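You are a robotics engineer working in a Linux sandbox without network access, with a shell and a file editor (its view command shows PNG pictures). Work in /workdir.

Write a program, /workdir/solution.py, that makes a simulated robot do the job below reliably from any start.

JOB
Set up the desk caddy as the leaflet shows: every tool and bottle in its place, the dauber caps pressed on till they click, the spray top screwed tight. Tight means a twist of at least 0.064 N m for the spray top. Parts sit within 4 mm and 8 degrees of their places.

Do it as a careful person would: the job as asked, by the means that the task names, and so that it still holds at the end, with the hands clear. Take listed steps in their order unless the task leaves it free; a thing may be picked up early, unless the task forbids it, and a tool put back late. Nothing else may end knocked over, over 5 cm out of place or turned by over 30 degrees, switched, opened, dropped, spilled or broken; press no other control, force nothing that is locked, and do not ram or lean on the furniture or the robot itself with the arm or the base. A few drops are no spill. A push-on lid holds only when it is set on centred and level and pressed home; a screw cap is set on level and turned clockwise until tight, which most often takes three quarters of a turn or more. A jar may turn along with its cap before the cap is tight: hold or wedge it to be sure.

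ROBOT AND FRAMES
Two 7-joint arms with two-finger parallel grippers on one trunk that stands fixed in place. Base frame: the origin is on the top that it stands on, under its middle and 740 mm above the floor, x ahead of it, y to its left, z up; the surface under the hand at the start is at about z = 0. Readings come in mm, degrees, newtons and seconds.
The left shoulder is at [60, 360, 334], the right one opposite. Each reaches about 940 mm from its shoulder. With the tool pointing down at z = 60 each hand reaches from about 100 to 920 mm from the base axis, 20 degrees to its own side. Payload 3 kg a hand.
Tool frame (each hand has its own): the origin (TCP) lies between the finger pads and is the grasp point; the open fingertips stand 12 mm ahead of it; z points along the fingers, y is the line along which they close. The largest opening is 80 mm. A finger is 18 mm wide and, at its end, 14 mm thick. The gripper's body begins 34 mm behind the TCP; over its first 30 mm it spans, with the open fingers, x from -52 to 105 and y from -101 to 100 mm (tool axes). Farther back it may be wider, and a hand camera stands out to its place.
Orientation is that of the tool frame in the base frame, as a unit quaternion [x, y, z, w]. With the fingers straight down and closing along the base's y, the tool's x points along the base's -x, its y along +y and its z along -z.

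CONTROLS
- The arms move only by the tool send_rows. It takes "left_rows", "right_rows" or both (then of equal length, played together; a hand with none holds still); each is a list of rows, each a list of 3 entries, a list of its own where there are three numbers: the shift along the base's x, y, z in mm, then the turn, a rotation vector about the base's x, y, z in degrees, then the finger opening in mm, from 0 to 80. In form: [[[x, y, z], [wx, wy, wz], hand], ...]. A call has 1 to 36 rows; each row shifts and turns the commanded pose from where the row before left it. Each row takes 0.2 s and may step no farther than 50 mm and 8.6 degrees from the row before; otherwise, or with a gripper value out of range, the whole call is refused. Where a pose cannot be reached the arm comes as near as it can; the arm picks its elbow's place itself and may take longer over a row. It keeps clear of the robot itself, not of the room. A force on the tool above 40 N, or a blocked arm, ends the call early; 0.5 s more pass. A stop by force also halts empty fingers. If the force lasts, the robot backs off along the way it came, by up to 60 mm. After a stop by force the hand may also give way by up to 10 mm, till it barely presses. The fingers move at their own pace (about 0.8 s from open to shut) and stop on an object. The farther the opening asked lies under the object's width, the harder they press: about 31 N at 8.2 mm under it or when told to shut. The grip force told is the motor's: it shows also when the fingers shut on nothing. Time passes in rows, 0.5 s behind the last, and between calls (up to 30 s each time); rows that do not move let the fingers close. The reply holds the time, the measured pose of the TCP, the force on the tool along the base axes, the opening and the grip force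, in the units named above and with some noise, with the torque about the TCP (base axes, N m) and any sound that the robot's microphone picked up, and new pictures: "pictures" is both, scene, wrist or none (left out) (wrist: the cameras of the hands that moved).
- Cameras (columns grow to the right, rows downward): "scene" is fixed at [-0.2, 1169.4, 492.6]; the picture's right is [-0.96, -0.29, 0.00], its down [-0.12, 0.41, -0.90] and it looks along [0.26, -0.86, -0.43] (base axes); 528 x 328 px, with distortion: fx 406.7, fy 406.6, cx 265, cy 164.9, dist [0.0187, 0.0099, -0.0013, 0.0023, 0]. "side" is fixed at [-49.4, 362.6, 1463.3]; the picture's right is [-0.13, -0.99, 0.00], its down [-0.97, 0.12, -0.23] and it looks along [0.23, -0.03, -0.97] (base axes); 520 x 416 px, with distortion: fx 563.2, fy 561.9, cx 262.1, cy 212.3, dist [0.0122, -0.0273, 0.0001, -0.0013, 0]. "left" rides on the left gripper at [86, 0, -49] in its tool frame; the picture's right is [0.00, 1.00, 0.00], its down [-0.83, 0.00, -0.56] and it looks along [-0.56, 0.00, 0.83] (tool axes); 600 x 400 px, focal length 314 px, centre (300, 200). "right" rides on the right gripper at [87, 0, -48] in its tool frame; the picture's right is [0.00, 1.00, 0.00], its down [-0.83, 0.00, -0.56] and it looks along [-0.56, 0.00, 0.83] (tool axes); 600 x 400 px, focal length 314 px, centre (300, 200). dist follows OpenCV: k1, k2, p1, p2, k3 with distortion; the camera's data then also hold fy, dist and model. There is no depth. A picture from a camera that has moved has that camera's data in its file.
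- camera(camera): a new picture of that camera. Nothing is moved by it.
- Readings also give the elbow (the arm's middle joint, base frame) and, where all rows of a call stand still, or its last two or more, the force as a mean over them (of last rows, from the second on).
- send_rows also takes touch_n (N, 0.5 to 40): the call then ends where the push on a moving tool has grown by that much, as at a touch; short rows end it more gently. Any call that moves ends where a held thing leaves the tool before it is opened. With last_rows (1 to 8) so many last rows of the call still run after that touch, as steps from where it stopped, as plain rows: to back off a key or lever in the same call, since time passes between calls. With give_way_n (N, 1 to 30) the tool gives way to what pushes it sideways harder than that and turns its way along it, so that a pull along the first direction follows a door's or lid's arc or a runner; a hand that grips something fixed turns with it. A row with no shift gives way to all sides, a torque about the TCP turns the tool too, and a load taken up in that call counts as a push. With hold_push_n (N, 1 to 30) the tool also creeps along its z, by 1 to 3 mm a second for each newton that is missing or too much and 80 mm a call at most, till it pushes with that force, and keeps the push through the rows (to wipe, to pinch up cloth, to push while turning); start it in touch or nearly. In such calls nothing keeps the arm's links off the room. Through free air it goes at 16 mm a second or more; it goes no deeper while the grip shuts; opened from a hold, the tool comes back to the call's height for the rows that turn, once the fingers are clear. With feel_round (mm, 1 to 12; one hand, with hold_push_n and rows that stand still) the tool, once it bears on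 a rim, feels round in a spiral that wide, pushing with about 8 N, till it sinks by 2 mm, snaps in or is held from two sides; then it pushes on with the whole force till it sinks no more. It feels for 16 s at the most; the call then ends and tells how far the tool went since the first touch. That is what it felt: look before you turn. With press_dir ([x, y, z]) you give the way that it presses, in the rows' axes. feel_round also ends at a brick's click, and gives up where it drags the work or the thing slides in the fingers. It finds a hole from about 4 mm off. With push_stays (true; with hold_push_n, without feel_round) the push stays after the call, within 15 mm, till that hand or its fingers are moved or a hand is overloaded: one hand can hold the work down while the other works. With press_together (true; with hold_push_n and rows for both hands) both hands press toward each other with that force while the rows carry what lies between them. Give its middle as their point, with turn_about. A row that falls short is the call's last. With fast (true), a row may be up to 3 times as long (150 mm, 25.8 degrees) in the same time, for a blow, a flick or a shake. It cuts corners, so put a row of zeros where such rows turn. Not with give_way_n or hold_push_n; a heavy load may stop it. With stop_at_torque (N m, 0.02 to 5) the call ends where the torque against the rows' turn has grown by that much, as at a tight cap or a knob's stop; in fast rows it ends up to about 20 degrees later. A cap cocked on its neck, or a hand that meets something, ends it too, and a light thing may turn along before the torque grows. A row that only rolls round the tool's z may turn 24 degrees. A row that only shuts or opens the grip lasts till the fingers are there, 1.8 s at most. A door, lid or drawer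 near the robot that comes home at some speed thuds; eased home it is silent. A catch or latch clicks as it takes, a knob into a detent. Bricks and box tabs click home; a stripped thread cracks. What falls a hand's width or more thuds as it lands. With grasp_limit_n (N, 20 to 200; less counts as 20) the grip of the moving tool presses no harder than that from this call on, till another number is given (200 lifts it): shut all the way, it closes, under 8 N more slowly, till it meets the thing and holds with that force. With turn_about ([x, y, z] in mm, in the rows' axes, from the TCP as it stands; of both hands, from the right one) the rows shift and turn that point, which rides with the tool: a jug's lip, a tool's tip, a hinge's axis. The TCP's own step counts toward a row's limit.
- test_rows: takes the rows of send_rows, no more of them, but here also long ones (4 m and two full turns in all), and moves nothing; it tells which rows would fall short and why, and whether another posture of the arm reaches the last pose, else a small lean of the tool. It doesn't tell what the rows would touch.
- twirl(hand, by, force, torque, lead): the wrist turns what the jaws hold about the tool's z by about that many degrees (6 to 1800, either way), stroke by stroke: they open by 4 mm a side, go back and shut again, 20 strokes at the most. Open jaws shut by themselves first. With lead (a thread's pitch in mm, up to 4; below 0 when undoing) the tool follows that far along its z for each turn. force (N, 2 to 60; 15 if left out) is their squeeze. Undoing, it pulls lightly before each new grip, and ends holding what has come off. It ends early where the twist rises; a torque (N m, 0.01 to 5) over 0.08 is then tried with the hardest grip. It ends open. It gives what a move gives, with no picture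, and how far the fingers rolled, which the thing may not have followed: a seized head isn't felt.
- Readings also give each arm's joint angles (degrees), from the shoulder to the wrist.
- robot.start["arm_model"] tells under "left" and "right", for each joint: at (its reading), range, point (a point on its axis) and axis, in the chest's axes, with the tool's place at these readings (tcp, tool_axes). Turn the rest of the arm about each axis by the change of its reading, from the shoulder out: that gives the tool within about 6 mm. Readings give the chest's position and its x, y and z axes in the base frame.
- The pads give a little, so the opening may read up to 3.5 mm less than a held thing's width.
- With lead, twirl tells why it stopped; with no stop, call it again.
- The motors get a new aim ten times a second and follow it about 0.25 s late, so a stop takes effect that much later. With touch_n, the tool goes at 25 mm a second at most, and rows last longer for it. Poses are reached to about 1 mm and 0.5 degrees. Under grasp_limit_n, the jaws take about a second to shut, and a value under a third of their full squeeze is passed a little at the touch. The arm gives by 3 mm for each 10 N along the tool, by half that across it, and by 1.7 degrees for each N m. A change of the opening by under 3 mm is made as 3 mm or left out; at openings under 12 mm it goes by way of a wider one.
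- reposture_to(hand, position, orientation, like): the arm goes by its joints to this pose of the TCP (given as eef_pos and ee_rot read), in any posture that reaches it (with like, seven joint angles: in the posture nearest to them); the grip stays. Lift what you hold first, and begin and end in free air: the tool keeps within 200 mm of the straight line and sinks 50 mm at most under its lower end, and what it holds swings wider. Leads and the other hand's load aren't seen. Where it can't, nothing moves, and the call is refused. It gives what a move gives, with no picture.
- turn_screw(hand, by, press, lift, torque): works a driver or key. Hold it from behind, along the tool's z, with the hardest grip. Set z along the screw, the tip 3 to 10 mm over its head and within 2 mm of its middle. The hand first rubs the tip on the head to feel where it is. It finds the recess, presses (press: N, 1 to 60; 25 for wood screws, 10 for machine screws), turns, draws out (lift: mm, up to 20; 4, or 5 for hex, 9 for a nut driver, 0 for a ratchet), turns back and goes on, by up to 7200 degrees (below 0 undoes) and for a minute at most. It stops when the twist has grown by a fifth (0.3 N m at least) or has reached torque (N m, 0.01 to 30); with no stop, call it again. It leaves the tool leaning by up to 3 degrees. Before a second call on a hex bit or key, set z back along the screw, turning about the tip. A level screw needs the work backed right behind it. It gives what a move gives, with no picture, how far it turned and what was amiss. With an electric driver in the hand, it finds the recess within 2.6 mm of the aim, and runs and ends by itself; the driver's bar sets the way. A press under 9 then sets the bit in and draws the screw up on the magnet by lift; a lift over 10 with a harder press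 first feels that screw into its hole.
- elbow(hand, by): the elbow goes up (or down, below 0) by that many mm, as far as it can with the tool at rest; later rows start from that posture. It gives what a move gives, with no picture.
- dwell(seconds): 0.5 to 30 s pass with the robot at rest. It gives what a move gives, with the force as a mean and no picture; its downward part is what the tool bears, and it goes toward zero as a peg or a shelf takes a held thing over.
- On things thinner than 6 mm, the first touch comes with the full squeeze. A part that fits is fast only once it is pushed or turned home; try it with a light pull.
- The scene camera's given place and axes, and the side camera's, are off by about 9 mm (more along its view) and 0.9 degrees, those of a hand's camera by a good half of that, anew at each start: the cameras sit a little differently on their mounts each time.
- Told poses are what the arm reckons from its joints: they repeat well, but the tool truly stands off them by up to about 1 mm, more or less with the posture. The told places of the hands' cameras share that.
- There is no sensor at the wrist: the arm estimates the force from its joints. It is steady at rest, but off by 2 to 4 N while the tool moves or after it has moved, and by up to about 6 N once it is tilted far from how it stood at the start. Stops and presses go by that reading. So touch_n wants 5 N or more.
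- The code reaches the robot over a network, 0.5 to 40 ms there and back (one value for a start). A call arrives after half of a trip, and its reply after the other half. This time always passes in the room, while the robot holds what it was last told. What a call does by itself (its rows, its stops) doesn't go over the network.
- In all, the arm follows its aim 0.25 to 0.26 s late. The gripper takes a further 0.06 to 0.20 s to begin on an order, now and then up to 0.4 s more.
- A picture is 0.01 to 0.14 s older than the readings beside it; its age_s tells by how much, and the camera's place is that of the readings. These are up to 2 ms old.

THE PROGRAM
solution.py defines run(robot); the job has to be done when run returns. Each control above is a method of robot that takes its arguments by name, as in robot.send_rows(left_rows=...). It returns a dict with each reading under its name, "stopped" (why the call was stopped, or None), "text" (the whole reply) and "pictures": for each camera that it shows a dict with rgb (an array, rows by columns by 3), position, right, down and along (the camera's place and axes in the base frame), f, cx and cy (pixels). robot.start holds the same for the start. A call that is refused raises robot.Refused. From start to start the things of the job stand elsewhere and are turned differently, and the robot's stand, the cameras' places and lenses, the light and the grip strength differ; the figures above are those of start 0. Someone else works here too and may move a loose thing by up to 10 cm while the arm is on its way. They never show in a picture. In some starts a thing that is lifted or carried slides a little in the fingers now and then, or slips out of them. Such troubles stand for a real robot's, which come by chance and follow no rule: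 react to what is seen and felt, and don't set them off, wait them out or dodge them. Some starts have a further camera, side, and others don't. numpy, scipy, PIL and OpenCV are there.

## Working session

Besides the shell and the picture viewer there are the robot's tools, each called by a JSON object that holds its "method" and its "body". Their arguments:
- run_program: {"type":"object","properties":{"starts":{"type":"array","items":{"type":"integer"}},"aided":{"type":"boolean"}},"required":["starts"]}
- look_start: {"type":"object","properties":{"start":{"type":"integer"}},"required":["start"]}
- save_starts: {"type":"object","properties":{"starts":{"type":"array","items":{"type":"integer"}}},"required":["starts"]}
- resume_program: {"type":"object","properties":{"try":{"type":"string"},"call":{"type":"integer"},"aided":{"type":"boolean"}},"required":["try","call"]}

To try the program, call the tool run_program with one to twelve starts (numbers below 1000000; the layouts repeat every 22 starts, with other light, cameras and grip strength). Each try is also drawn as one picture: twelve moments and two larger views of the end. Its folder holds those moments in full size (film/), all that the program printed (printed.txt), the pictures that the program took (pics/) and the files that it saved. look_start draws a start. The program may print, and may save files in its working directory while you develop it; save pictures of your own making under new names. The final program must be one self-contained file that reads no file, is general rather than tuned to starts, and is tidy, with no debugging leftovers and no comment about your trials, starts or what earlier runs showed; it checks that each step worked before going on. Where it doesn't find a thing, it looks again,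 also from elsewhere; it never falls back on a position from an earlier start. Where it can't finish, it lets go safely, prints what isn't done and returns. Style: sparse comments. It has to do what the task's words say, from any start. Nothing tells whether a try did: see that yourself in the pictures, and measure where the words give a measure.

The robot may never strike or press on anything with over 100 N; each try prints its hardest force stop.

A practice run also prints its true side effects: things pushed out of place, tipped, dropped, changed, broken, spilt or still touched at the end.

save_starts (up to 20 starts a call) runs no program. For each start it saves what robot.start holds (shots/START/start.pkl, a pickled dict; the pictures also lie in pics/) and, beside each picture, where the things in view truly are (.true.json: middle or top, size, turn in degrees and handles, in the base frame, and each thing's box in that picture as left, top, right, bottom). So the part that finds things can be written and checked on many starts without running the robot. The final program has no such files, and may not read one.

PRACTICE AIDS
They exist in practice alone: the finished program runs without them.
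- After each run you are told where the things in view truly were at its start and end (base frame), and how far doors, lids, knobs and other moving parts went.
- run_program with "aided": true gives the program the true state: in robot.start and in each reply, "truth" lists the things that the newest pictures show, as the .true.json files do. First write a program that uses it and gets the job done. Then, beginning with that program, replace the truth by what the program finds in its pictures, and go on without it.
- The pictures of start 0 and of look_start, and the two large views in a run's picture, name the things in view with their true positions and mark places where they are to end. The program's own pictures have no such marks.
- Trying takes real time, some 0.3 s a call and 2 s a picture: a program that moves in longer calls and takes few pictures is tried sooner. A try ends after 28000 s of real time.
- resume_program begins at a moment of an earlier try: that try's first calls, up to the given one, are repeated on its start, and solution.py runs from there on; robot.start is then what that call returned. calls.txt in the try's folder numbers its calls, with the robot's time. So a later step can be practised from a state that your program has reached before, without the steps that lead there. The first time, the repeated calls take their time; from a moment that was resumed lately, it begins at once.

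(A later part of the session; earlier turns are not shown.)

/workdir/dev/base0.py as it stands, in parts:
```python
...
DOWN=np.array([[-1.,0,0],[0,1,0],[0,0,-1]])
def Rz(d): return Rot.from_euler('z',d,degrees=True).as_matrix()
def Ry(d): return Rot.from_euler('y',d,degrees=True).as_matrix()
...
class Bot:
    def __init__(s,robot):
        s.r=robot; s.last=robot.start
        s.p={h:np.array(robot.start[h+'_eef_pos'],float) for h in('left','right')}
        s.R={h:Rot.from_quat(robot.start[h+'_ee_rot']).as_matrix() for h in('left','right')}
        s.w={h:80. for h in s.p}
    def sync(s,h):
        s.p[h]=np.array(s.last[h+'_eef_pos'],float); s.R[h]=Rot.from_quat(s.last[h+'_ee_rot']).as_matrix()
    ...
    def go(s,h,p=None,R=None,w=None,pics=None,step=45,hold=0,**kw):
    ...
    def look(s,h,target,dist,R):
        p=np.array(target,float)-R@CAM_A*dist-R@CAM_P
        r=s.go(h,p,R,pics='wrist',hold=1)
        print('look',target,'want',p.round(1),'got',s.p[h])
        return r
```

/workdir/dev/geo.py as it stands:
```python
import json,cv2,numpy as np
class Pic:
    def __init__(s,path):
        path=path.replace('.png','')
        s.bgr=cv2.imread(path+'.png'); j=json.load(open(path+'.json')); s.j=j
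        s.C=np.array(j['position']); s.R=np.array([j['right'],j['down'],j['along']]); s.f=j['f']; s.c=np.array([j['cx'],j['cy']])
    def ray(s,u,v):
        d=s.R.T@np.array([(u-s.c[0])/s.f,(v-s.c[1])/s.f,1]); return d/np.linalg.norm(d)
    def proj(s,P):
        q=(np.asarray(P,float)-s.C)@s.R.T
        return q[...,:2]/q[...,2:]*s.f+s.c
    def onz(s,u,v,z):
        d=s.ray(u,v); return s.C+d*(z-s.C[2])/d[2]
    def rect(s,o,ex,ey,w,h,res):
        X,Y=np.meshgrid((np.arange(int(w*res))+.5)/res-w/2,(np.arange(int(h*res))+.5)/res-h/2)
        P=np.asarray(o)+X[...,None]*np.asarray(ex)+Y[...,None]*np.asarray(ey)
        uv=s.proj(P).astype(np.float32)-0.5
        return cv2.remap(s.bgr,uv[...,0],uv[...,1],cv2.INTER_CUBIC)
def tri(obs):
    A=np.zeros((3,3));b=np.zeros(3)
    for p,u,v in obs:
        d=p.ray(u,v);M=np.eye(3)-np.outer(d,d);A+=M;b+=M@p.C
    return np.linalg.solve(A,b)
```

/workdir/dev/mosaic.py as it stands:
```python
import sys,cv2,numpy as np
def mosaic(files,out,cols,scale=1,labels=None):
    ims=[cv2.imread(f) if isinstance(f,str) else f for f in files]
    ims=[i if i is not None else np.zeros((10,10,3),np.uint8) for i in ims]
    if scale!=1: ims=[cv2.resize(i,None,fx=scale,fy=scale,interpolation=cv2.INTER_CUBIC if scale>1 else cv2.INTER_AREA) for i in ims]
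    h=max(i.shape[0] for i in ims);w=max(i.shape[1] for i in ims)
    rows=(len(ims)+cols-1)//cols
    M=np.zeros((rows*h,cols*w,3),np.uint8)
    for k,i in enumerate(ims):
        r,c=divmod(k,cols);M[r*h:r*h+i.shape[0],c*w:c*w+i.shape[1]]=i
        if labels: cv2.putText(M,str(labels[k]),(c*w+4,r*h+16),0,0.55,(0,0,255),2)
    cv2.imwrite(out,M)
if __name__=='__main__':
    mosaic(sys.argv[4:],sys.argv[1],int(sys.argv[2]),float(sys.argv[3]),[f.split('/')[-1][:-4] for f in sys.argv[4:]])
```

View /workdir/view/l1.png

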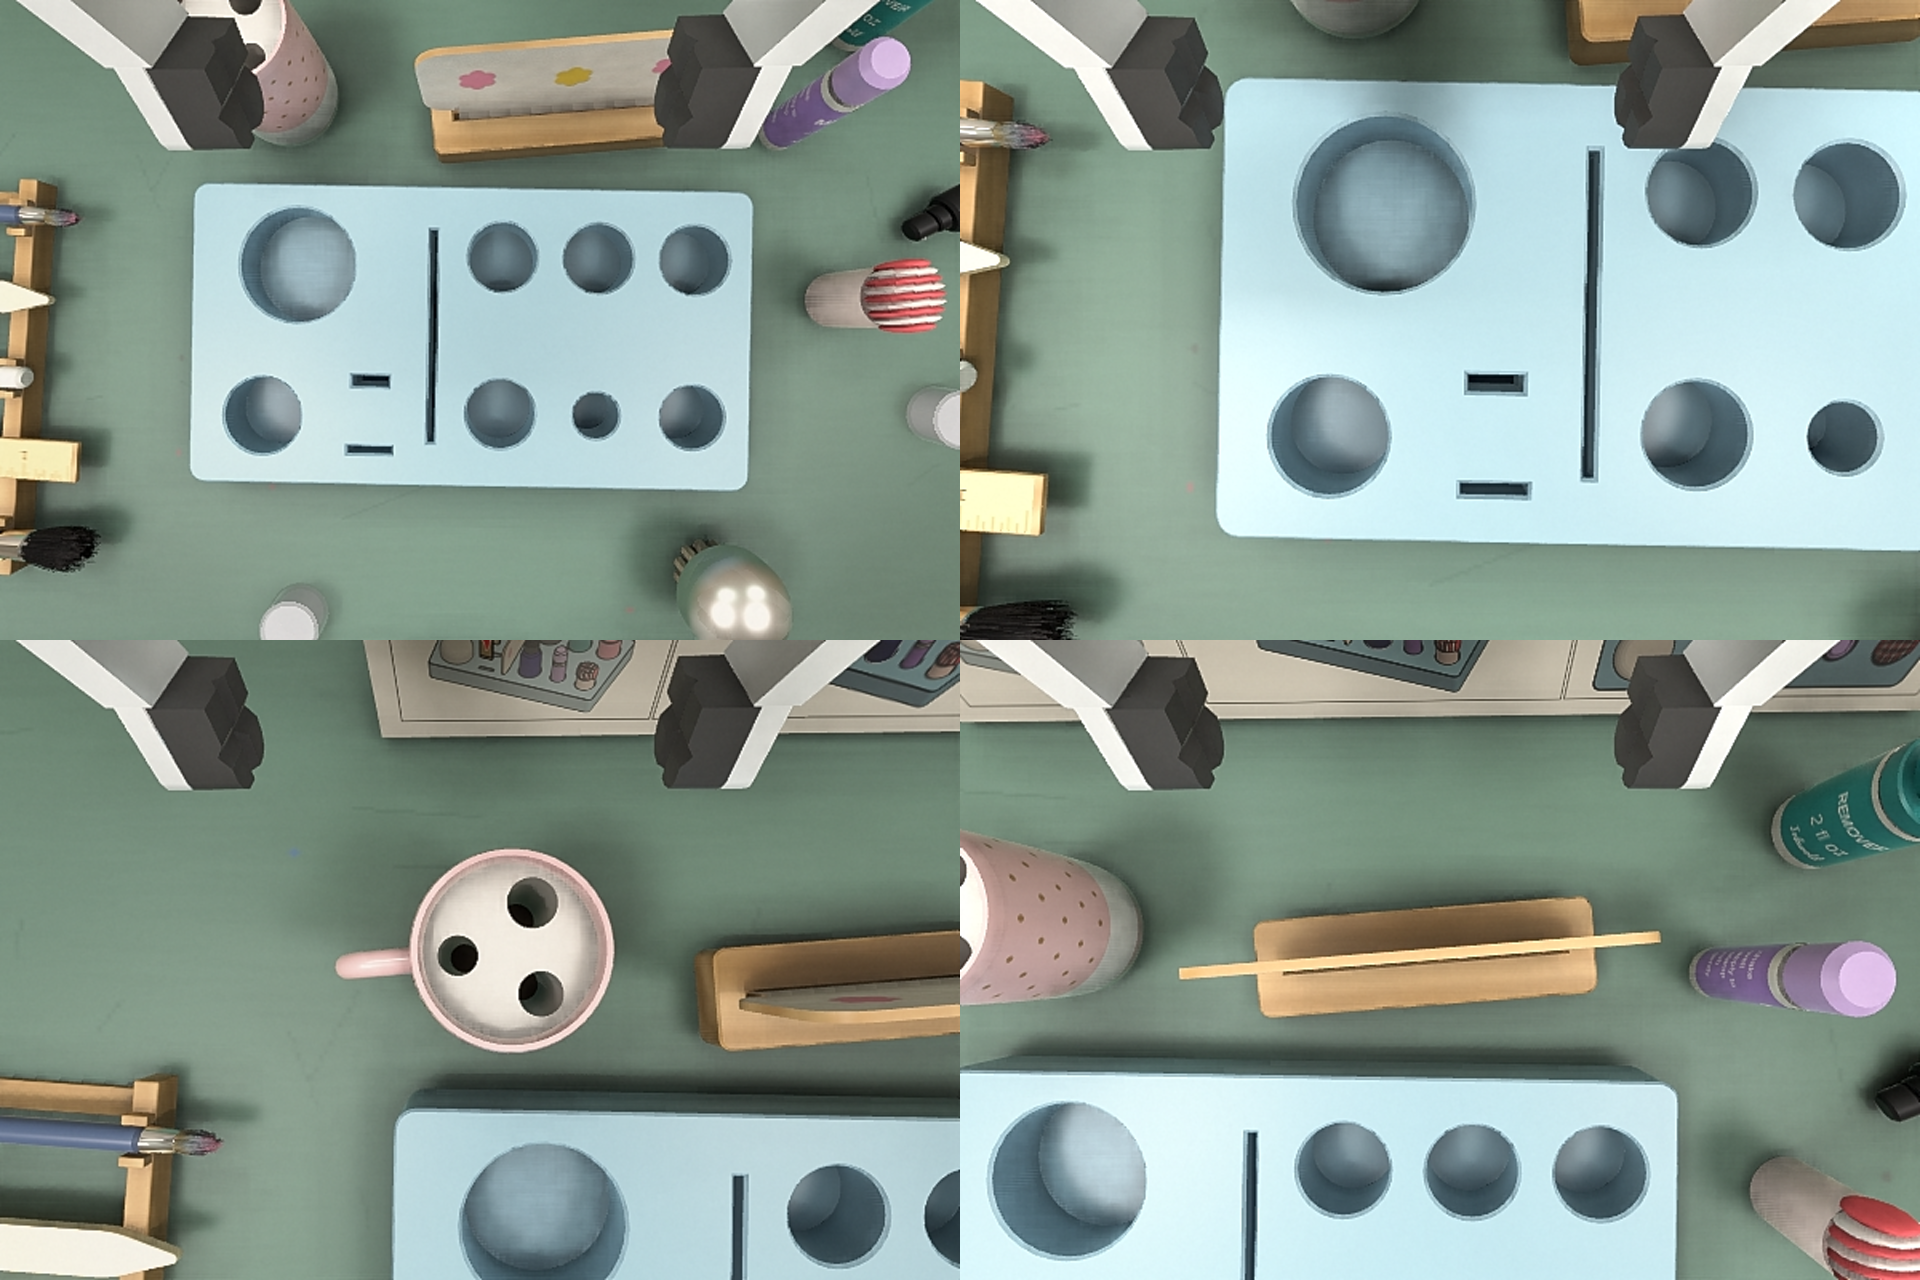

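View /workdir/view/l2.png

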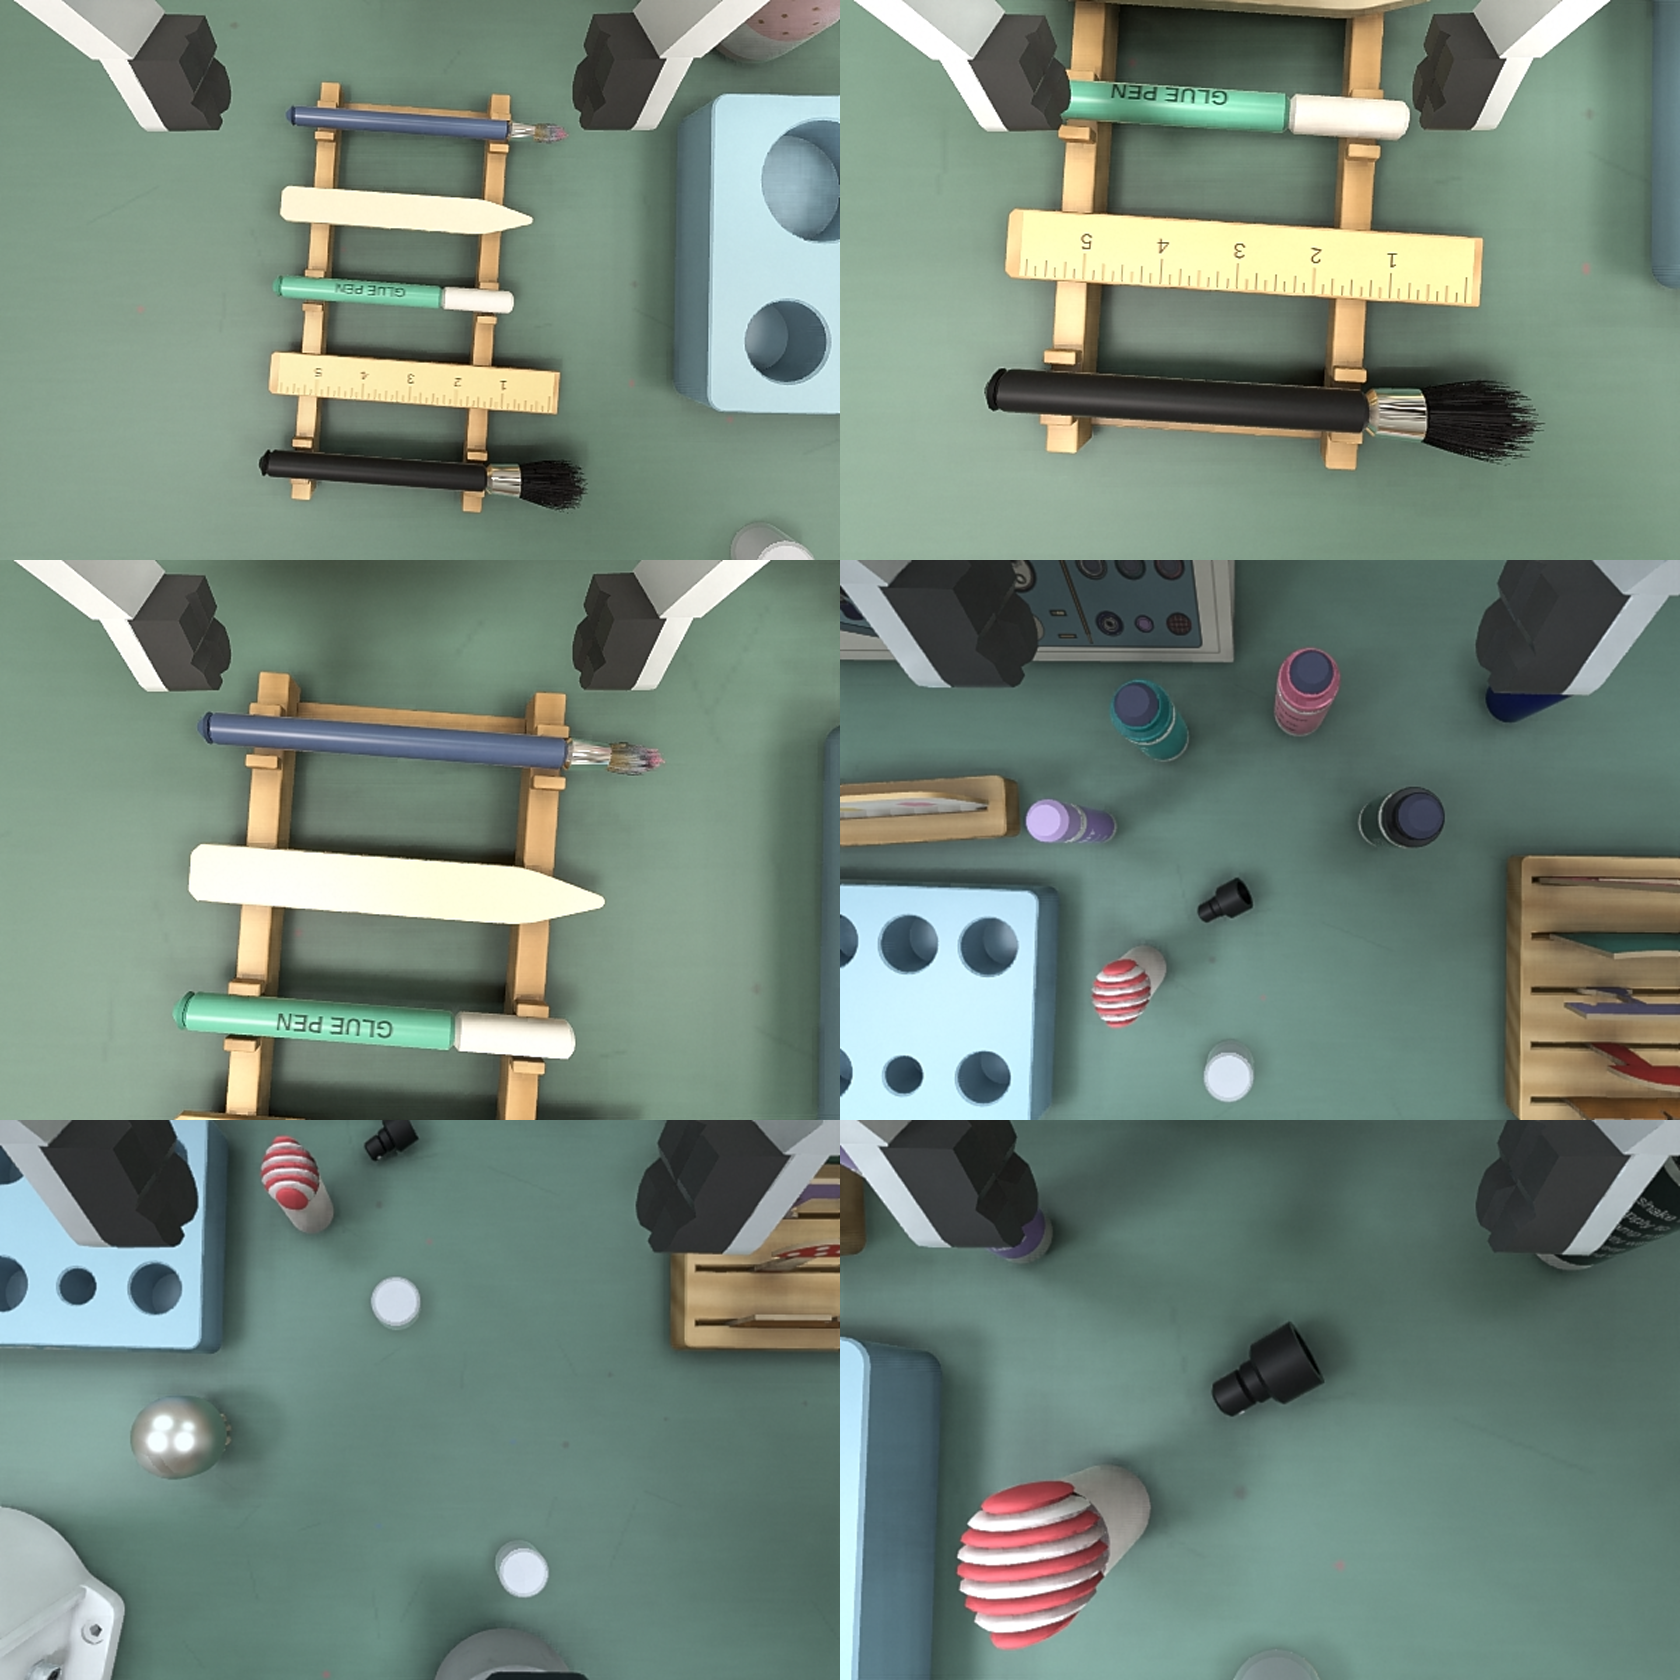

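```bash
cd /workdir; cat >> dev/base0.py <<'E'
class Rec:
    def __init__(s,robot):
        s.r=robot; s.start=robot.start; s.log=[robot.start]; s.Refused=robot.Refused
    def __getattr__(s,n):
        f=getattr(s.r,n)
        def g(**k):
            r=f(**k); r['call']=(n,k); s.log.append(r); return r
        return g
    def save(s):
        pickle.dump(s.log,open('log.pkl','wb'))
E
cat dev/base0.py > solution.py; cat >> solution.py <<'E'
def run(robot):
    robot=Rec(robot)
    b=Bot(robot)
    V=Ry(34.26)@DOWN
    park={'left':[350,600,350],'right':[350,-400,350]}
    b.go('right',park['right'])
    for h,y0 in(('left',-35),('right',45)):
        b.go(h,[350,130,330],Rz(y0)@DOWN)
        for yaw,tilt,d,dy in((0,34,260,0),(70,34,260,0),(-70,34,260,0),(-70,0,260,0),(0,0,260,0),(70,0,260,0),(0,55,260,0),(0,34,190,60),(0,34,190,-60),(0,34,420,0)):
            b.look(h,[308,130+dy,30],d,Rz(y0+yaw)@Ry(tilt)@DOWN)
        b.go(h,[400,130,330],DOWN)
        b.go(h,[450,330,330],Ry(-60)@DOWN)
        for w in (80,60,40,20,0):
            b.go(h,w=w,hold=4,pics='wrist')
        b.go(h,[400,330,330],DOWN,w=80)
        b.go(h,park[h],DOWN)
    b.go('left',[380,200,330],Rz(-90)@DOWN)
    b.go('right',[380,-150,330],Rz(90)@DOWN)
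    b.go('right',[380,-40,330],Rz(90)@Ry(-55.7)@DOWN,pics='wrist',hold=1)
    for yaw in(-45,0,45,90):
        b.go('left',[380,200,330],Rz(yaw)@DOWN)
        robot.camera(camera='right')
    b.go('left',w=20,hold=5)
    robot.camera(camera='right')
    robot.save()
E
```

```text
(no output)
```

{"method": "run_program", "body": {"starts": [2], "aided": true}}

```text
start 2: the program ran to its end; ended at 109 s after 54 calls; force stops 0; side effects: none; picture: runs/006_start2/film.png
truly, at the start (base frame, mm): desk caddy middle [308.0, 130.0, 15.0], turned -90.0 degrees; spotted cup middle [477.0, 229.0, 39.0], turned -61.0 degrees; dome brush middle [98.0, -17.0, 28.0], turned -123.0 degrees; caddy divider middle [458.0, 20.0, 44.0], turned -82.0 degrees; pocket ruler middle [293.0, 466.0, 16.0], turned 155.0 degrees; paper creaser middle [376.0, 438.0, 17.0], turned 155.0 degrees; black dauber middle [217.0, -103.0, 39.0], turned -46.0 degrees; teal dauber middle [452.0, -178.0, 39.0], turned -15.0 degrees; pink dauber middle [158.0, -239.0, 39.0], turned 130.0 degrees; spritz bottle middle [52.0, -155.0, 40.0], turned 114.0 degrees; mini mister middle [449.0, -84.0, 41.0], turned 50.0 degrees; stamp scrubber middle [595.0, -186.0, 31.0], turned 40.0 degrees; mop brush middle [249.0, 479.0, 20.0], turned 155.0 degrees; glue pen middle [339.0, 460.0, 20.0], turned 155.0 degrees; detail brush middle [414.0, 412.0, 19.0], turned 155.0 degrees; dauber cap middle [393.0, -126.0, 10.0], turned -35.0 degrees
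truly, at the end (base frame, mm): desk caddy middle [308.0, 130.0, 15.0], turned -90.0 degrees; spotted cup middle [477.0, 229.0, 39.0], turned -61.0 degrees; dome brush middle [98.0, -17.0, 28.0], turned -123.0 degrees; caddy divider middle [458.0, 20.0, 44.0], turned -82.0 degrees; pocket ruler middle [293.0, 466.0, 16.0], turned 155.0 degrees; paper creaser middle [376.0, 438.0, 17.0], turned 155.0 degrees; black dauber middle [217.0, -103.0, 39.0], turned -46.0 degrees; teal dauber middle [452.0, -178.0, 39.0], turned -15.0 degrees; pink dauber middle [158.0, -239.0, 39.0], turned 130.0 degrees; spritz bottle middle [52.0, -155.0, 40.0], turned 114.0 degrees; mini mister middle [449.0, -84.0, 41.0], turned 50.0 degrees; stamp scrubber middle [595.0, -186.0, 31.0], turned 40.0 degrees; mop brush middle [249.0, 479.0, 20.0], turned 155.0 degrees; glue pen middle [339.0, 460.0, 20.0], turned 155.0 degrees; detail brush middle [414.0, 412.0, 19.0], turned 155.0 degrees; dauber cap middle [393.0, -126.0, 10.0], turned -35.0 degrees
look [308, 130, 30] want [343.  105.5 201.3] got [343.3 104.8 201.2]
look [308, 130, 30] want [343.  154.5 201.3] got [343.4 154.7 201.1]
look [308, 130, 30] want [296.9  88.7 201.3] got [296.7  87.5 201.3]
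look [308, 130, 30] want [323.6 188.3 195.9] got [323.2 188.3 195.8]
look [308, 130, 30] want [258.5 164.6 195.9] got [258.7 165.7 195.8]
look [308, 130, 30] want [258.5  95.4 195.9] got [258.9  95.1 196.2]
look [308, 130, 30] want [390.9  71.9 174.6] got [390.5  71.9 173.7]
look [308, 190, 30] want [343.2 165.3 131.3] got [343.3 164.9 131.6]
look [308, 70, 30] want [343.2  45.3 131.3] got [343.1  44.8 131.5]
look [308, 130, 30] want [342.4 105.9 361.3] got [343.2 107.3 361.4]
look [308, 130, 30] want [338.2 160.2 201.3] got [338.6 159.5 200.6]
look [308, 130, 30] want [290.  168.7 201.3] got [289.7 169.5 202.1]
look [308, 130, 30] want [346.7 112.  201.3] got [347.8 111.2 202.2]
look [308, 130, 30] want [253.3 155.5 195.9] got [252.8 155.7 195.4]
look [308, 130, 30] want [265.3  87.3 195.9] got [266.2  87.8 196.7]
look [308, 130, 30] want [333.5  75.3 195.9] got [333.5  74.8 195.6]
look [308, 130, 30] want [379.6 201.6 174.6] got [372.  181.3 177.7]
look [308, 190, 30] want [338.4 220.4 131.3] got [338.5 220.9 131.3]
look [308, 70, 30] want [338.4 100.4 131.3] got [338.2  99.6 131.2]
look [308, 130, 30] want [337.7 159.7 361.3] got [337.3 159.8 361.5]
```

```bash
cd /workdir; ls runs/006_start2; python3 -c "
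import sys,cv2,glob,pickle; sys.path.insert(0,'dev')
from mosaic import mosaic
L=pickle.load(open('runs/006_start2/log.pkl','rb'))
ims=[(i,c,p['rgb'][::-1,::-1,::-1].copy()) for i,r in enumerate(L) for c,p in (r.get('pictures') or {}).items() if i]
print([(i,c) for i,c,_ in ims]); print(L[-1].keys())
mosaic([m for _,_,m in ims[-6:]],'view/l1.png',3,1)
"
```

```text
calls.txt
film
film.png
log.pkl
pics
printed.txt
solution.py
[(3, 'left'), (4, 'left'), (5, 'left'), (6, 'left'), (7, 'left'), (8, 'left'), (9, 'left'), (10, 'left'), (11, 'left'), (12, 'left'), (15, 'left'), (16, 'left'), (17, 'left'), (18, 'left'), (19, 'left'), (23, 'right'), (24, 'right'), (25, 'right'), (26, 'right'), (27, 'right'), (28, 'right'), (29, 'right'), (30, 'right'), (31, 'right'), (32, 'right'), (35, 'right'), (36, 'right'), (37, 'right'), (38, 'right'), (39, 'right'), (44, 'right'), (46, 'right'), (48, 'right'), (50, 'right'), (52, 'right'), (54, 'right')]
dict_keys(['stopped', 'text', 'taken', 'truth', 'pictures', 'call'])
```

View /workdir/view/l1.png

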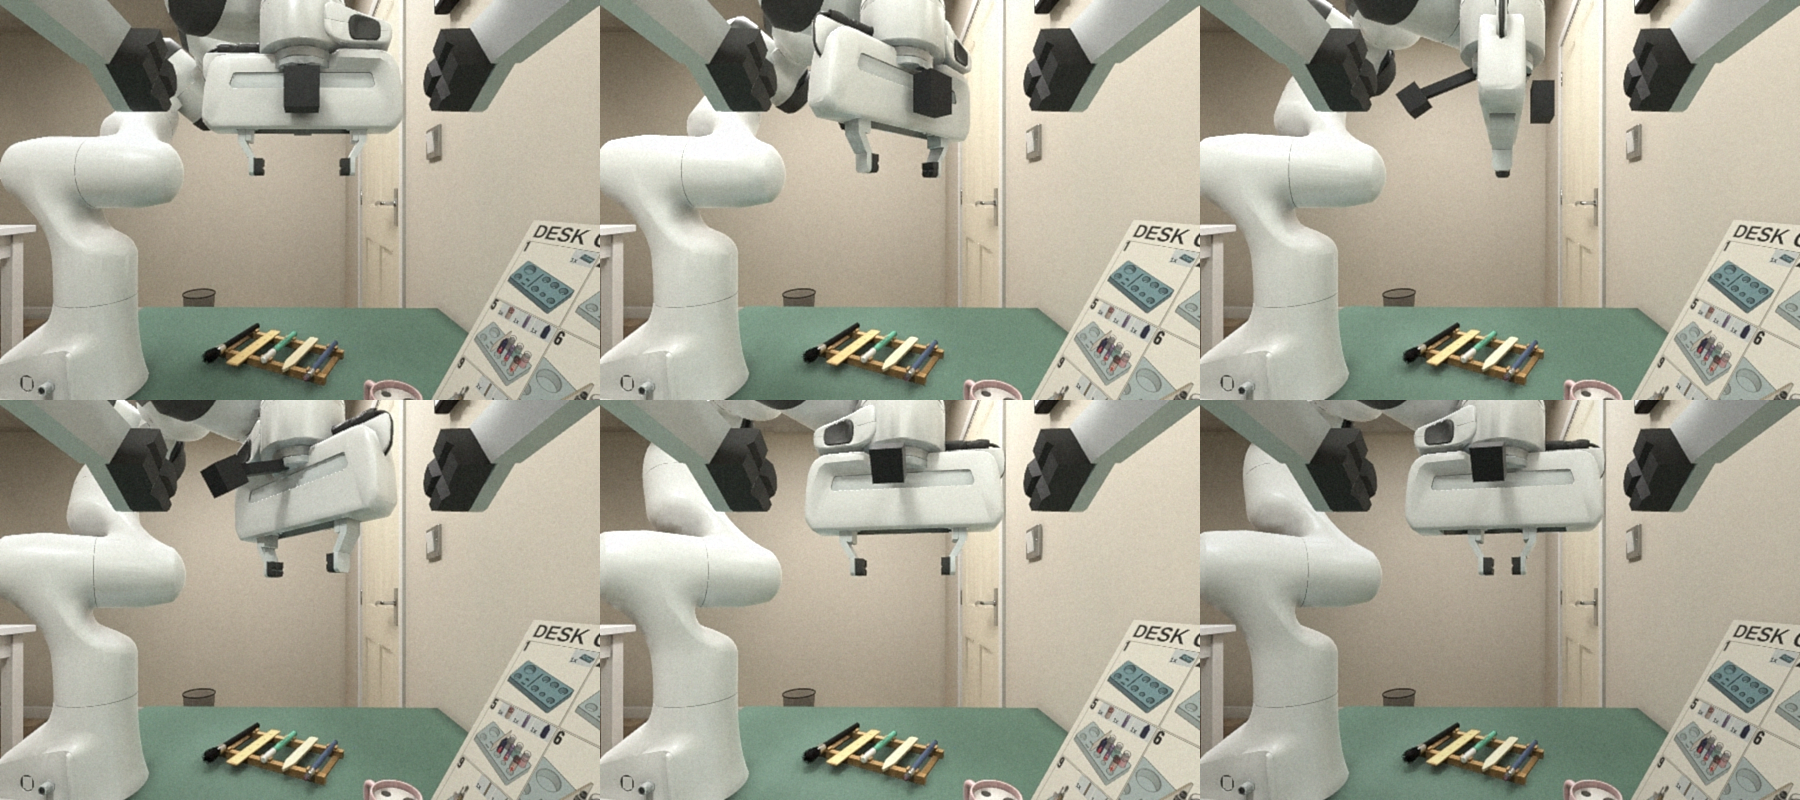

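```bash
cd /workdir; cat >> dev/geo.py <<'E'
from scipy.spatial.transform import Rotation as Rot
import pickle
class LPic(Pic):
    def __init__(s,p):
        s.bgr=p['rgb'][...,::-1].copy(); s.C=np.array(p['position'],float); s.R=np.array([p['right'],p['down'],p['along']],float); s.f=p['f']; s.c=np.array([p['cx'],p['cy']])
def pose(r,h): return np.array(r[h+'_eef_pos'],float),Rot.from_quat(r[h+'_ee_rot']).as_matrix()
def grid(im,w,h,res,step,x0=0,y0=0,col=(0,255,255),sy=1):
    im=im.copy(); o=im.copy()
    for v in np.arange(np.ceil((x0-w/2)/step)*step,x0+w/2,step):
        x=int((v-x0+w/2)*res); cv2.line(o,(x,0),(x,im.shape[0]),col,1); cv2.putText(im,'%g'%v,(x+2,12),0,.4,(0,0,255),1)
    for v in np.arange(np.ceil((y0-h/2)/step)*step,y0+h/2,step):
        y=int((v-y0+h/2)*res); cv2.line(o,(0,y),(im.shape[1],y),col,1); cv2.putText(im,'%g'%(v*sy+0),(2,y-2),0,.4,(0,0,255),1)
    return cv2.addWeighted(im,.75,o,.25,0)
E
python3 -c "
import sys; sys.path.insert(0,'dev')
from geo import *
from mosaic import mosaic
L=pickle.load(open('runs/006_start2/log.pkl','rb'))
p,R=pose(L[47],'left'); a=LPic(L[48]['pictures']['right']).rect(p+R@[20,0,-70],R[:,0],R[:,2],240,200,4)
p,R=pose(L[44],'left'); b=LPic(L[44]['pictures']['right']).rect(p+R@[0,0,-70],R[:,1],R[:,2],240,200,4)
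mosaic([grid(a,240,200,4,20,20,-70),grid(b,240,200,4,20,0,-70)],'view/l1.png',2)
mosaic([L[i]['pictures'][h]['rgb'][...,::-1] for i,h in((15,'left'),(17,'left'),(19,'left'),(35,'right'),(37,'right'),(39,'right'))],'view/l2.png',3)
print([L[i]['left_width'] for i in range(15,20)])
"
```

```text
[80.1, 60.1, 40.0, 20.0, 0.0]
```

View /workdir/view/l1.png

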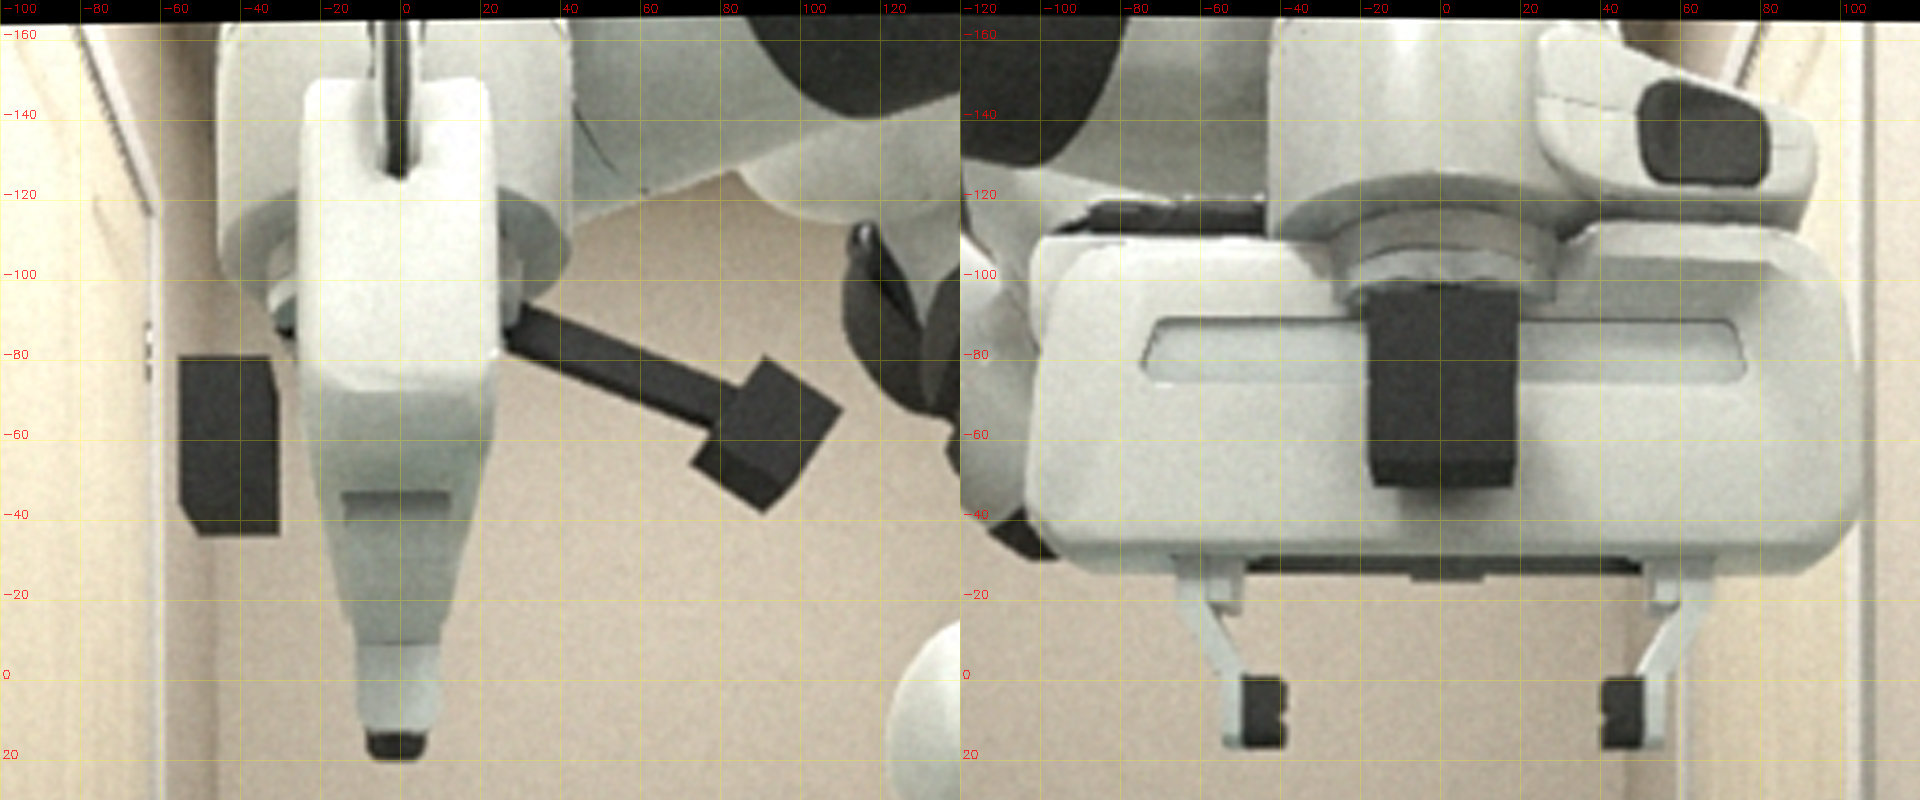

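View /workdir/view/l2.png

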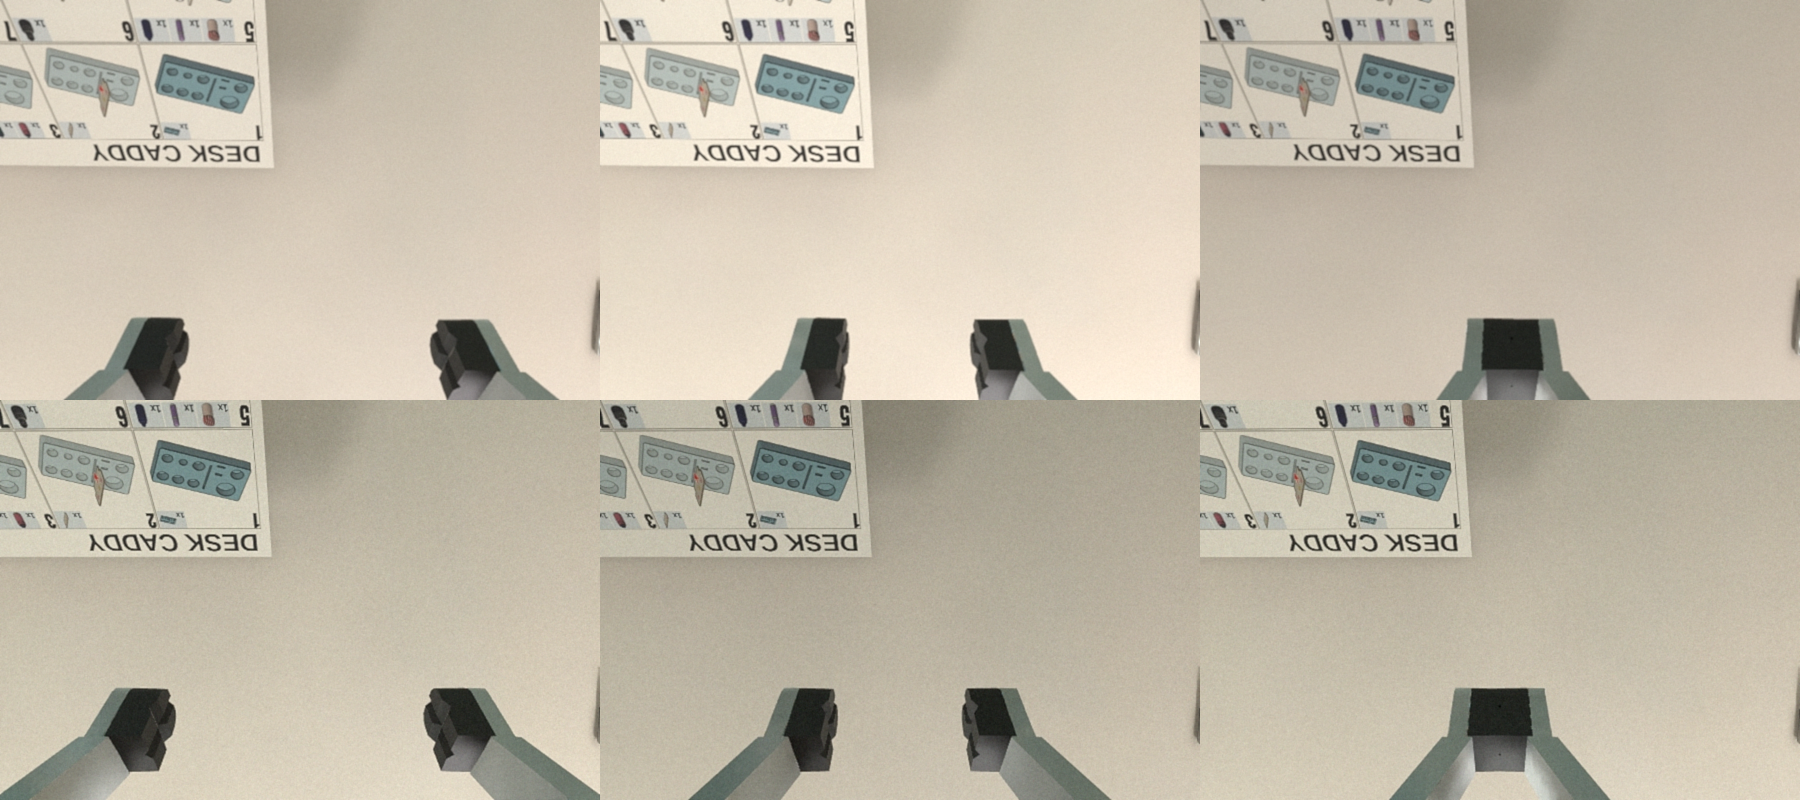

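```bash
cd /workdir; df -h . | tail -1; free -g | head -2; cat > dev/cal0.py <<'E'
import sys; sys.path.insert(0,'dev')
from geo import *
from scipy.optimize import least_squares
import copy
L=pickle.load(open('runs/006_start2/log.pkl','rb'))
views=[(h,LPic(L[i]['pictures'][h])) for h,rg in(('left',range(3,13)),('right',range(23,33))) for i in rg]
for h,i in (('left',3),('right',23),('left',7),('right',27)):
    p,R=pose(L[i],h); v=LPic(L[i]['pictures'][h]); print(h,((v.C-p)@R).round(2),(v.R@R).round(4).tolist())
def corr(v,c):
    w=copy.copy(v); w.C=v.C+v.R.T@c[:3]; w.R=Rot.from_rotvec(c[3:6],degrees=True).as_matrix()@v.R; w.f=v.f*(1+c[6]/100); return w
wells=np.array([[-92,36,30.5],[-110,-42,21],[15,42,19],[65,42,19],[115,42,19],[15,-40,19],[65,-40,13],[115,-40,17.5]],float)
slots=np.array([[-53,-24,11,4],[-53,-60,13,3],[-21,0,3,57],[0,0,146,78]],float)
def model(g):
    W=g[:24].reshape(8,3);S=g[24:].reshape(4,4);P=[];N=[]
    a=np.arange(32)*np.pi/16;d=np.c_[np.cos(a),np.sin(a)]
    for x,y,r in W: P.append([x,y]+r*d);N.append(-d)
    for k,(x,y,a_,b_) in enumerate(S):
        sg=1 if k==3 else -1
        for s in(-1,1):
            n=max(1,int(slots[k,3]/3));t=np.linspace(-1,1,n+2)[1:-1]*.9;P.append(np.c_[x+s*a_+0*t,y+b_*t]);N.append(np.tile([s*sg,0],(n,1)))
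            n=max(1,int(slots[k,2]/3));t=np.linspace(-1,1,n+2)[1:-1]*.9;P.append(np.c_[x+a_*t,y+s*b_+0*t]);N.append(np.tile([0,s*sg],(n,1)))
    return np.vstack(P),np.vstack(N).astype(float)
def world(P,q):
    c,s=np.cos(np.radians(q[2])),np.sin(np.radians(q[2]))
    return np.c_[q[0]+c*P[:,0]-s*P[:,1],q[1]+s*P[:,0]+c*P[:,1],np.full(len(P),30+q[3])]
def measure(v,A,B,Tn,reach):
    a=v.proj(A);t=v.proj(Tn)-a;t/=np.linalg.norm(t,axis=1)[:,None];n=np.c_[-t[:,1],t[:,0]];n*=np.sign(((v.proj(B)-a)*n).sum(1))[:,None]
    s=np.arange(-reach,reach+.01,.25);g=v.bgr[...,0].astype(np.float32)
    pr=0
    for k in(-1,0,1):
        q=(a[:,None]+s[None,:,None]*n[:,None]+k*t[:,None]-.5).astype(np.float32);pr=pr+cv2.remap(g,q[...,0],q[...,1],cv2.INTER_CUBIC)/3
    d=pr[:,:-4]-pr[:,4:];s=s[2:-2]
    pk=np.zeros_like(d,bool);pk[:,1:-1]=(d[:,1:-1]>=d[:,:-2])&(d[:,1:-1]>d[:,2:])&(d[:,1:-1]>.45*d.max(1,keepdims=True))&(d[:,1:-1]>10)
    k=pk.argmax(1);ok=pk.any(1)&(a[:,0]>8)&(a[:,0]<592)&(a[:,1]>8)&(a[:,1]<392)&((a[:,1]<295)|(abs(a[:,0]-300)<100))
    k=np.clip(k,1,d.shape[1]-2);i=np.arange(len(k));o=s[k]+.25*.5*(d[i,k-1]-d[i,k+1])/np.minimum(d[i,k-1]-2*d[i,k]+d[i,k+1],-1e-6)
    return a+n*o[:,None],n,ok
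g0=np.r_[wells.ravel(),slots.ravel()]
x=np.r_[np.zeros(14),308,130,-90,0,g0]
for it,reach in enumerate((12,9,6,4,3,3,3)):
    P,N=model(x[18:]);q=x[14:18];M=[]
    for h,v in views:
        w=corr(v,x[:7] if h=='left' else x[7:14]);M.append(measure(w,world(P,q),world(P+N*.2,q),world(P+N[:,::-1]*[.2,-.2],q),reach))
    def res(x,parts=False):
        P,N=model(x[18:]);A=world(P,x[14:18]);r=[]
        for (h,v),(m,n,ok) in zip(views,M):
            r.append(((corr(v,x[:7] if h=='left' else x[7:14]).proj(A)-m)*n).sum(1)[ok])
        if parts: return r
        return np.r_[np.concatenate(r),(x[18:]-g0)*(30 if it<2 else .05),x[54:56]*30,x[[6,13]]*(30 if it<4 else .1)]
    x=least_squares(res,x,loss='cauchy',f_scale=reach/6,max_nfev=15).x
    r=res(x,1);print(it,[round(float(np.median(abs(a))),2) for a in r])
np.set_printoptions(suppress=True,precision=2,linewidth=150)
print(x[:7],x[7:14],x[14:18]);print(x[18:42].reshape(8,3));print(x[42:].reshape(4,4))
pickle.dump(x,open('dev/cal2.pkl','wb'))
for (h,v),(m,n,ok) in zip(views,M):
    P,N=model(x[18:]);w=corr(v,x[:7] if h=='left' else x[7:14])
    s=least_squares(lambda q:((w.proj(world(P,q))-m)*n).sum(1)[ok],x[14:18],loss='cauchy',f_scale=.4);print(h,s.x-x[14:18],np.median(abs(s.fun)).round(2))
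E
python3 dev/cal0.py
```

```text
/dev/vda        252G  1.6G   80G   2% /
               total        used        free      shared  buff/cache   available
Mem:               3           0           3           0           0           3
left [ 84.78   0.19 -49.03] [[-0.0007, 1.0, 0.0002], [-0.8276, -0.0005, -0.5612], [-0.5612, -0.0005, 0.8277]]
right [ 85.97   0.1  -49.58] [[0.0003, 1.0, -0.0008], [-0.8273, -0.0001, -0.5617], [-0.5618, 0.0008, 0.8273]]
left [ 85.49   0.17 -48.76] [[-0.0003, 1.0, 0.0002], [-0.8271, -0.0002, -0.562], [-0.562, -0.0003, 0.8272]]
right [ 85.47  -0.15 -49.26] [[-0.0003, 1.0001, 0.0001], [-0.8274, -0.0002, -0.5618], [-0.5618, -0.0004, 0.8272]]
0 [0.39, 0.45, 0.8, 0.8, 0.27, 0.64, 0.41, 0.79, 0.68, 0.28, 0.47, 0.71, 0.95, 0.66, 0.51, 1.4, 0.42, 0.59, 0.64, 0.25]
1 [0.33, 0.39, 0.67, 0.73, 0.33, 0.55, 0.45, 0.64, 0.66, 0.25, 0.48, 0.7, 0.9, 0.53, 0.55, 1.62, 0.41, 0.63, 0.67, 0.22]
2 [0.3, 0.34, 0.55, 0.6, 0.33, 0.46, 0.43, 0.57, 0.68, 0.21, 0.43, 0.83, 0.98, 0.53, 0.58, 1.79, 0.35, 0.65, 0.56, 0.21]
3 [0.29, 0.3, 0.42, 0.5, 0.31, 0.38, 0.42, 0.55, 0.65, 0.2, 0.38, 0.9, 1.14, 0.55, 0.63, 1.75, 0.33, 0.62, 0.56, 0.19]
4 [0.27, 0.26, 0.33, 0.41, 0.29, 0.33, 0.39, 0.43, 0.46, 0.18, 0.37, 0.87, 1.17, 0.58, 0.61, 1.19, 0.29, 0.39, 0.39, 0.19]
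5 [0.27, 0.28, 0.33, 0.42, 0.3, 0.34, 0.41, 0.4, 0.48, 0.18, 0.36, 0.86, 1.08, 0.59, 0.59, 1.07, 0.28, 0.35, 0.38, 0.18]
6 [0.27, 0.27, 0.33, 0.4, 0.3, 0.33, 0.4, 0.38, 0.47, 0.18, 0.36, 0.85, 1.12, 0.58, 0.6, 1.07, 0.29, 0.34, 0.37, 0.19]
[-3.95 -5.28 -2.42  0.18 -0.2   0.38 -0.06] [-0.96  3.9   0.38  0.35  0.02  0.06  0.38] [308.45 130.09 -89.96  -1.36]
[[ -90.82   35.68   30.03]
 [-108.29  -43.25   20.68]
 [  16.08   41.74   17.99]
 [  66.05   41.78   17.93]
 [ 115.89   41.75   17.92]
 [  16.04  -40.06   18.07]
 [  66.01  -40.15   11.98]
 [ 115.9   -40.     16.57]]
[[-52.53 -24.26  10.02   2.92]
 [-51.99 -60.57  11.66   2.5 ]
 [-19.98  -0.7    1.76  55.99]
 [ -0.     0.   146.02  77.94]]
left [ 0.05 -0.18  0.01 -0.41] 0.18
left [-0.16 -0.05 -0.03 -0.36] 0.19
left [ 0.3  -0.15 -0.   -0.07] 0.19
left [0.36 0.12 0.07 0.11] 0.25
left [-0.14  0.11 -0.01  0.37] 0.24
left [-0.22 -0.2  -0.02  0.03] 0.24
left [-0.1  -0.43  0.01  0.64] 0.26
left [ 0.08 -0.3   0.01 -0.32] 0.34
left [-0.01 -0.4   0.07 -0.14] 0.3
left [-0.05 -0.2   0.    0.04] 0.16
right [-0.33  0.09  0.04  0.07] 0.2
right [ 0.44  1.46 -0.04  0.02] 0.26
right [-1.3   0.36  0.04 -0.15] 0.23
right [-0.79  0.04 -0.07 -0.12] 0.3
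right [ 0.38  0.41 -0.1   0.29] 0.26
right [0.66 1.53 0.03 0.81] 0.31
right [-0.14  0.03  0.04  0.25] 0.24
right [-0.12  0.13  0.05  0.24] 0.33
right [ 0.07  0.19  0.   -0.16] 0.23
right [-0.02  0.16  0.02 -0.8 ] 0.13
```

```bash
cd /workdir; cat dev/base0.py > solution.py; cat >> solution.py <<'E'
def run(robot):
    robot=Rec(robot)
    b=Bot(robot)
    np.set_printoptions(suppress=True,precision=2,linewidth=170)
    def show(t,r):
        p=(r.get('pictures') or {}).get('left')
        print(t,r['clock'],r['left_eef_pos'],r['left_ee_rot'],r['left_contact_force'],r['left_joint angles'],p and (p['position'],p['age_s']))
    Z=[[0,0,0],[0,0,0],80]
    b.go('right',[350,-400,350])
    show('a',b.go('left',[400,330,330],DOWN))
    for k in range(3): show('z',robot.send_rows(left_rows=[Z]))
    for k in range(2): show('d',robot.dwell(seconds=.5))
    for k in range(6): show('s',robot.send_rows(left_rows=[[[0.5,0,0],[0,0,0],80]]))
    show('big',robot.send_rows(left_rows=[[[0,-45,0],[0,0,0],80]]*4,pictures='wrist'))
    for k in range(3): show('z',robot.send_rows(left_rows=[Z],pictures='wrist'))
    show('big',robot.send_rows(left_rows=[[[0,45,0],[0,0,0],80]]*4+[Z]))
    show('z',robot.send_rows(left_rows=[Z]))
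    show('rot',robot.send_rows(left_rows=[[[0,0,0],[0,0,8.5],80]]*8))
    show('z',robot.send_rows(left_rows=[Z]))
    show('rot',robot.send_rows(left_rows=[[[0,0,0],[0,0,-8.5],80]]*8))
    b.last=robot.log[-1]; b.sync('left')
    for tgt in ([260,396,140],[200,396,140],[260,396,60],[160,273,20],[300,-500,20]):
        d=np.array(tgt)-b.p['left']
        r=robot.test_rows(left_rows=[[[d[0],d[1],0],[0,0,0],80],[[0,0,d[2]],[0,0,0],80]])
        print(tgt,{k:v for k,v in r.items() if k!='call'})
    r=robot.test_rows(left_rows=[[[0,0,0],[0,0,170],80],[[0,0,0],[0,0,170],80]])
    print({k:v for k,v in r.items() if k!='call'})
    show('near',b.go('left',[260,396,330]))
    show('near',b.go('left',[260,396,140]))
    print(b.last['text'])
    show('near',b.go('left',[400,330,330]))
    show('near',b.go('left',[400,0,330]))
    show('near',b.go('left',[400,600,330]))
E
```

```text
(no output)
```

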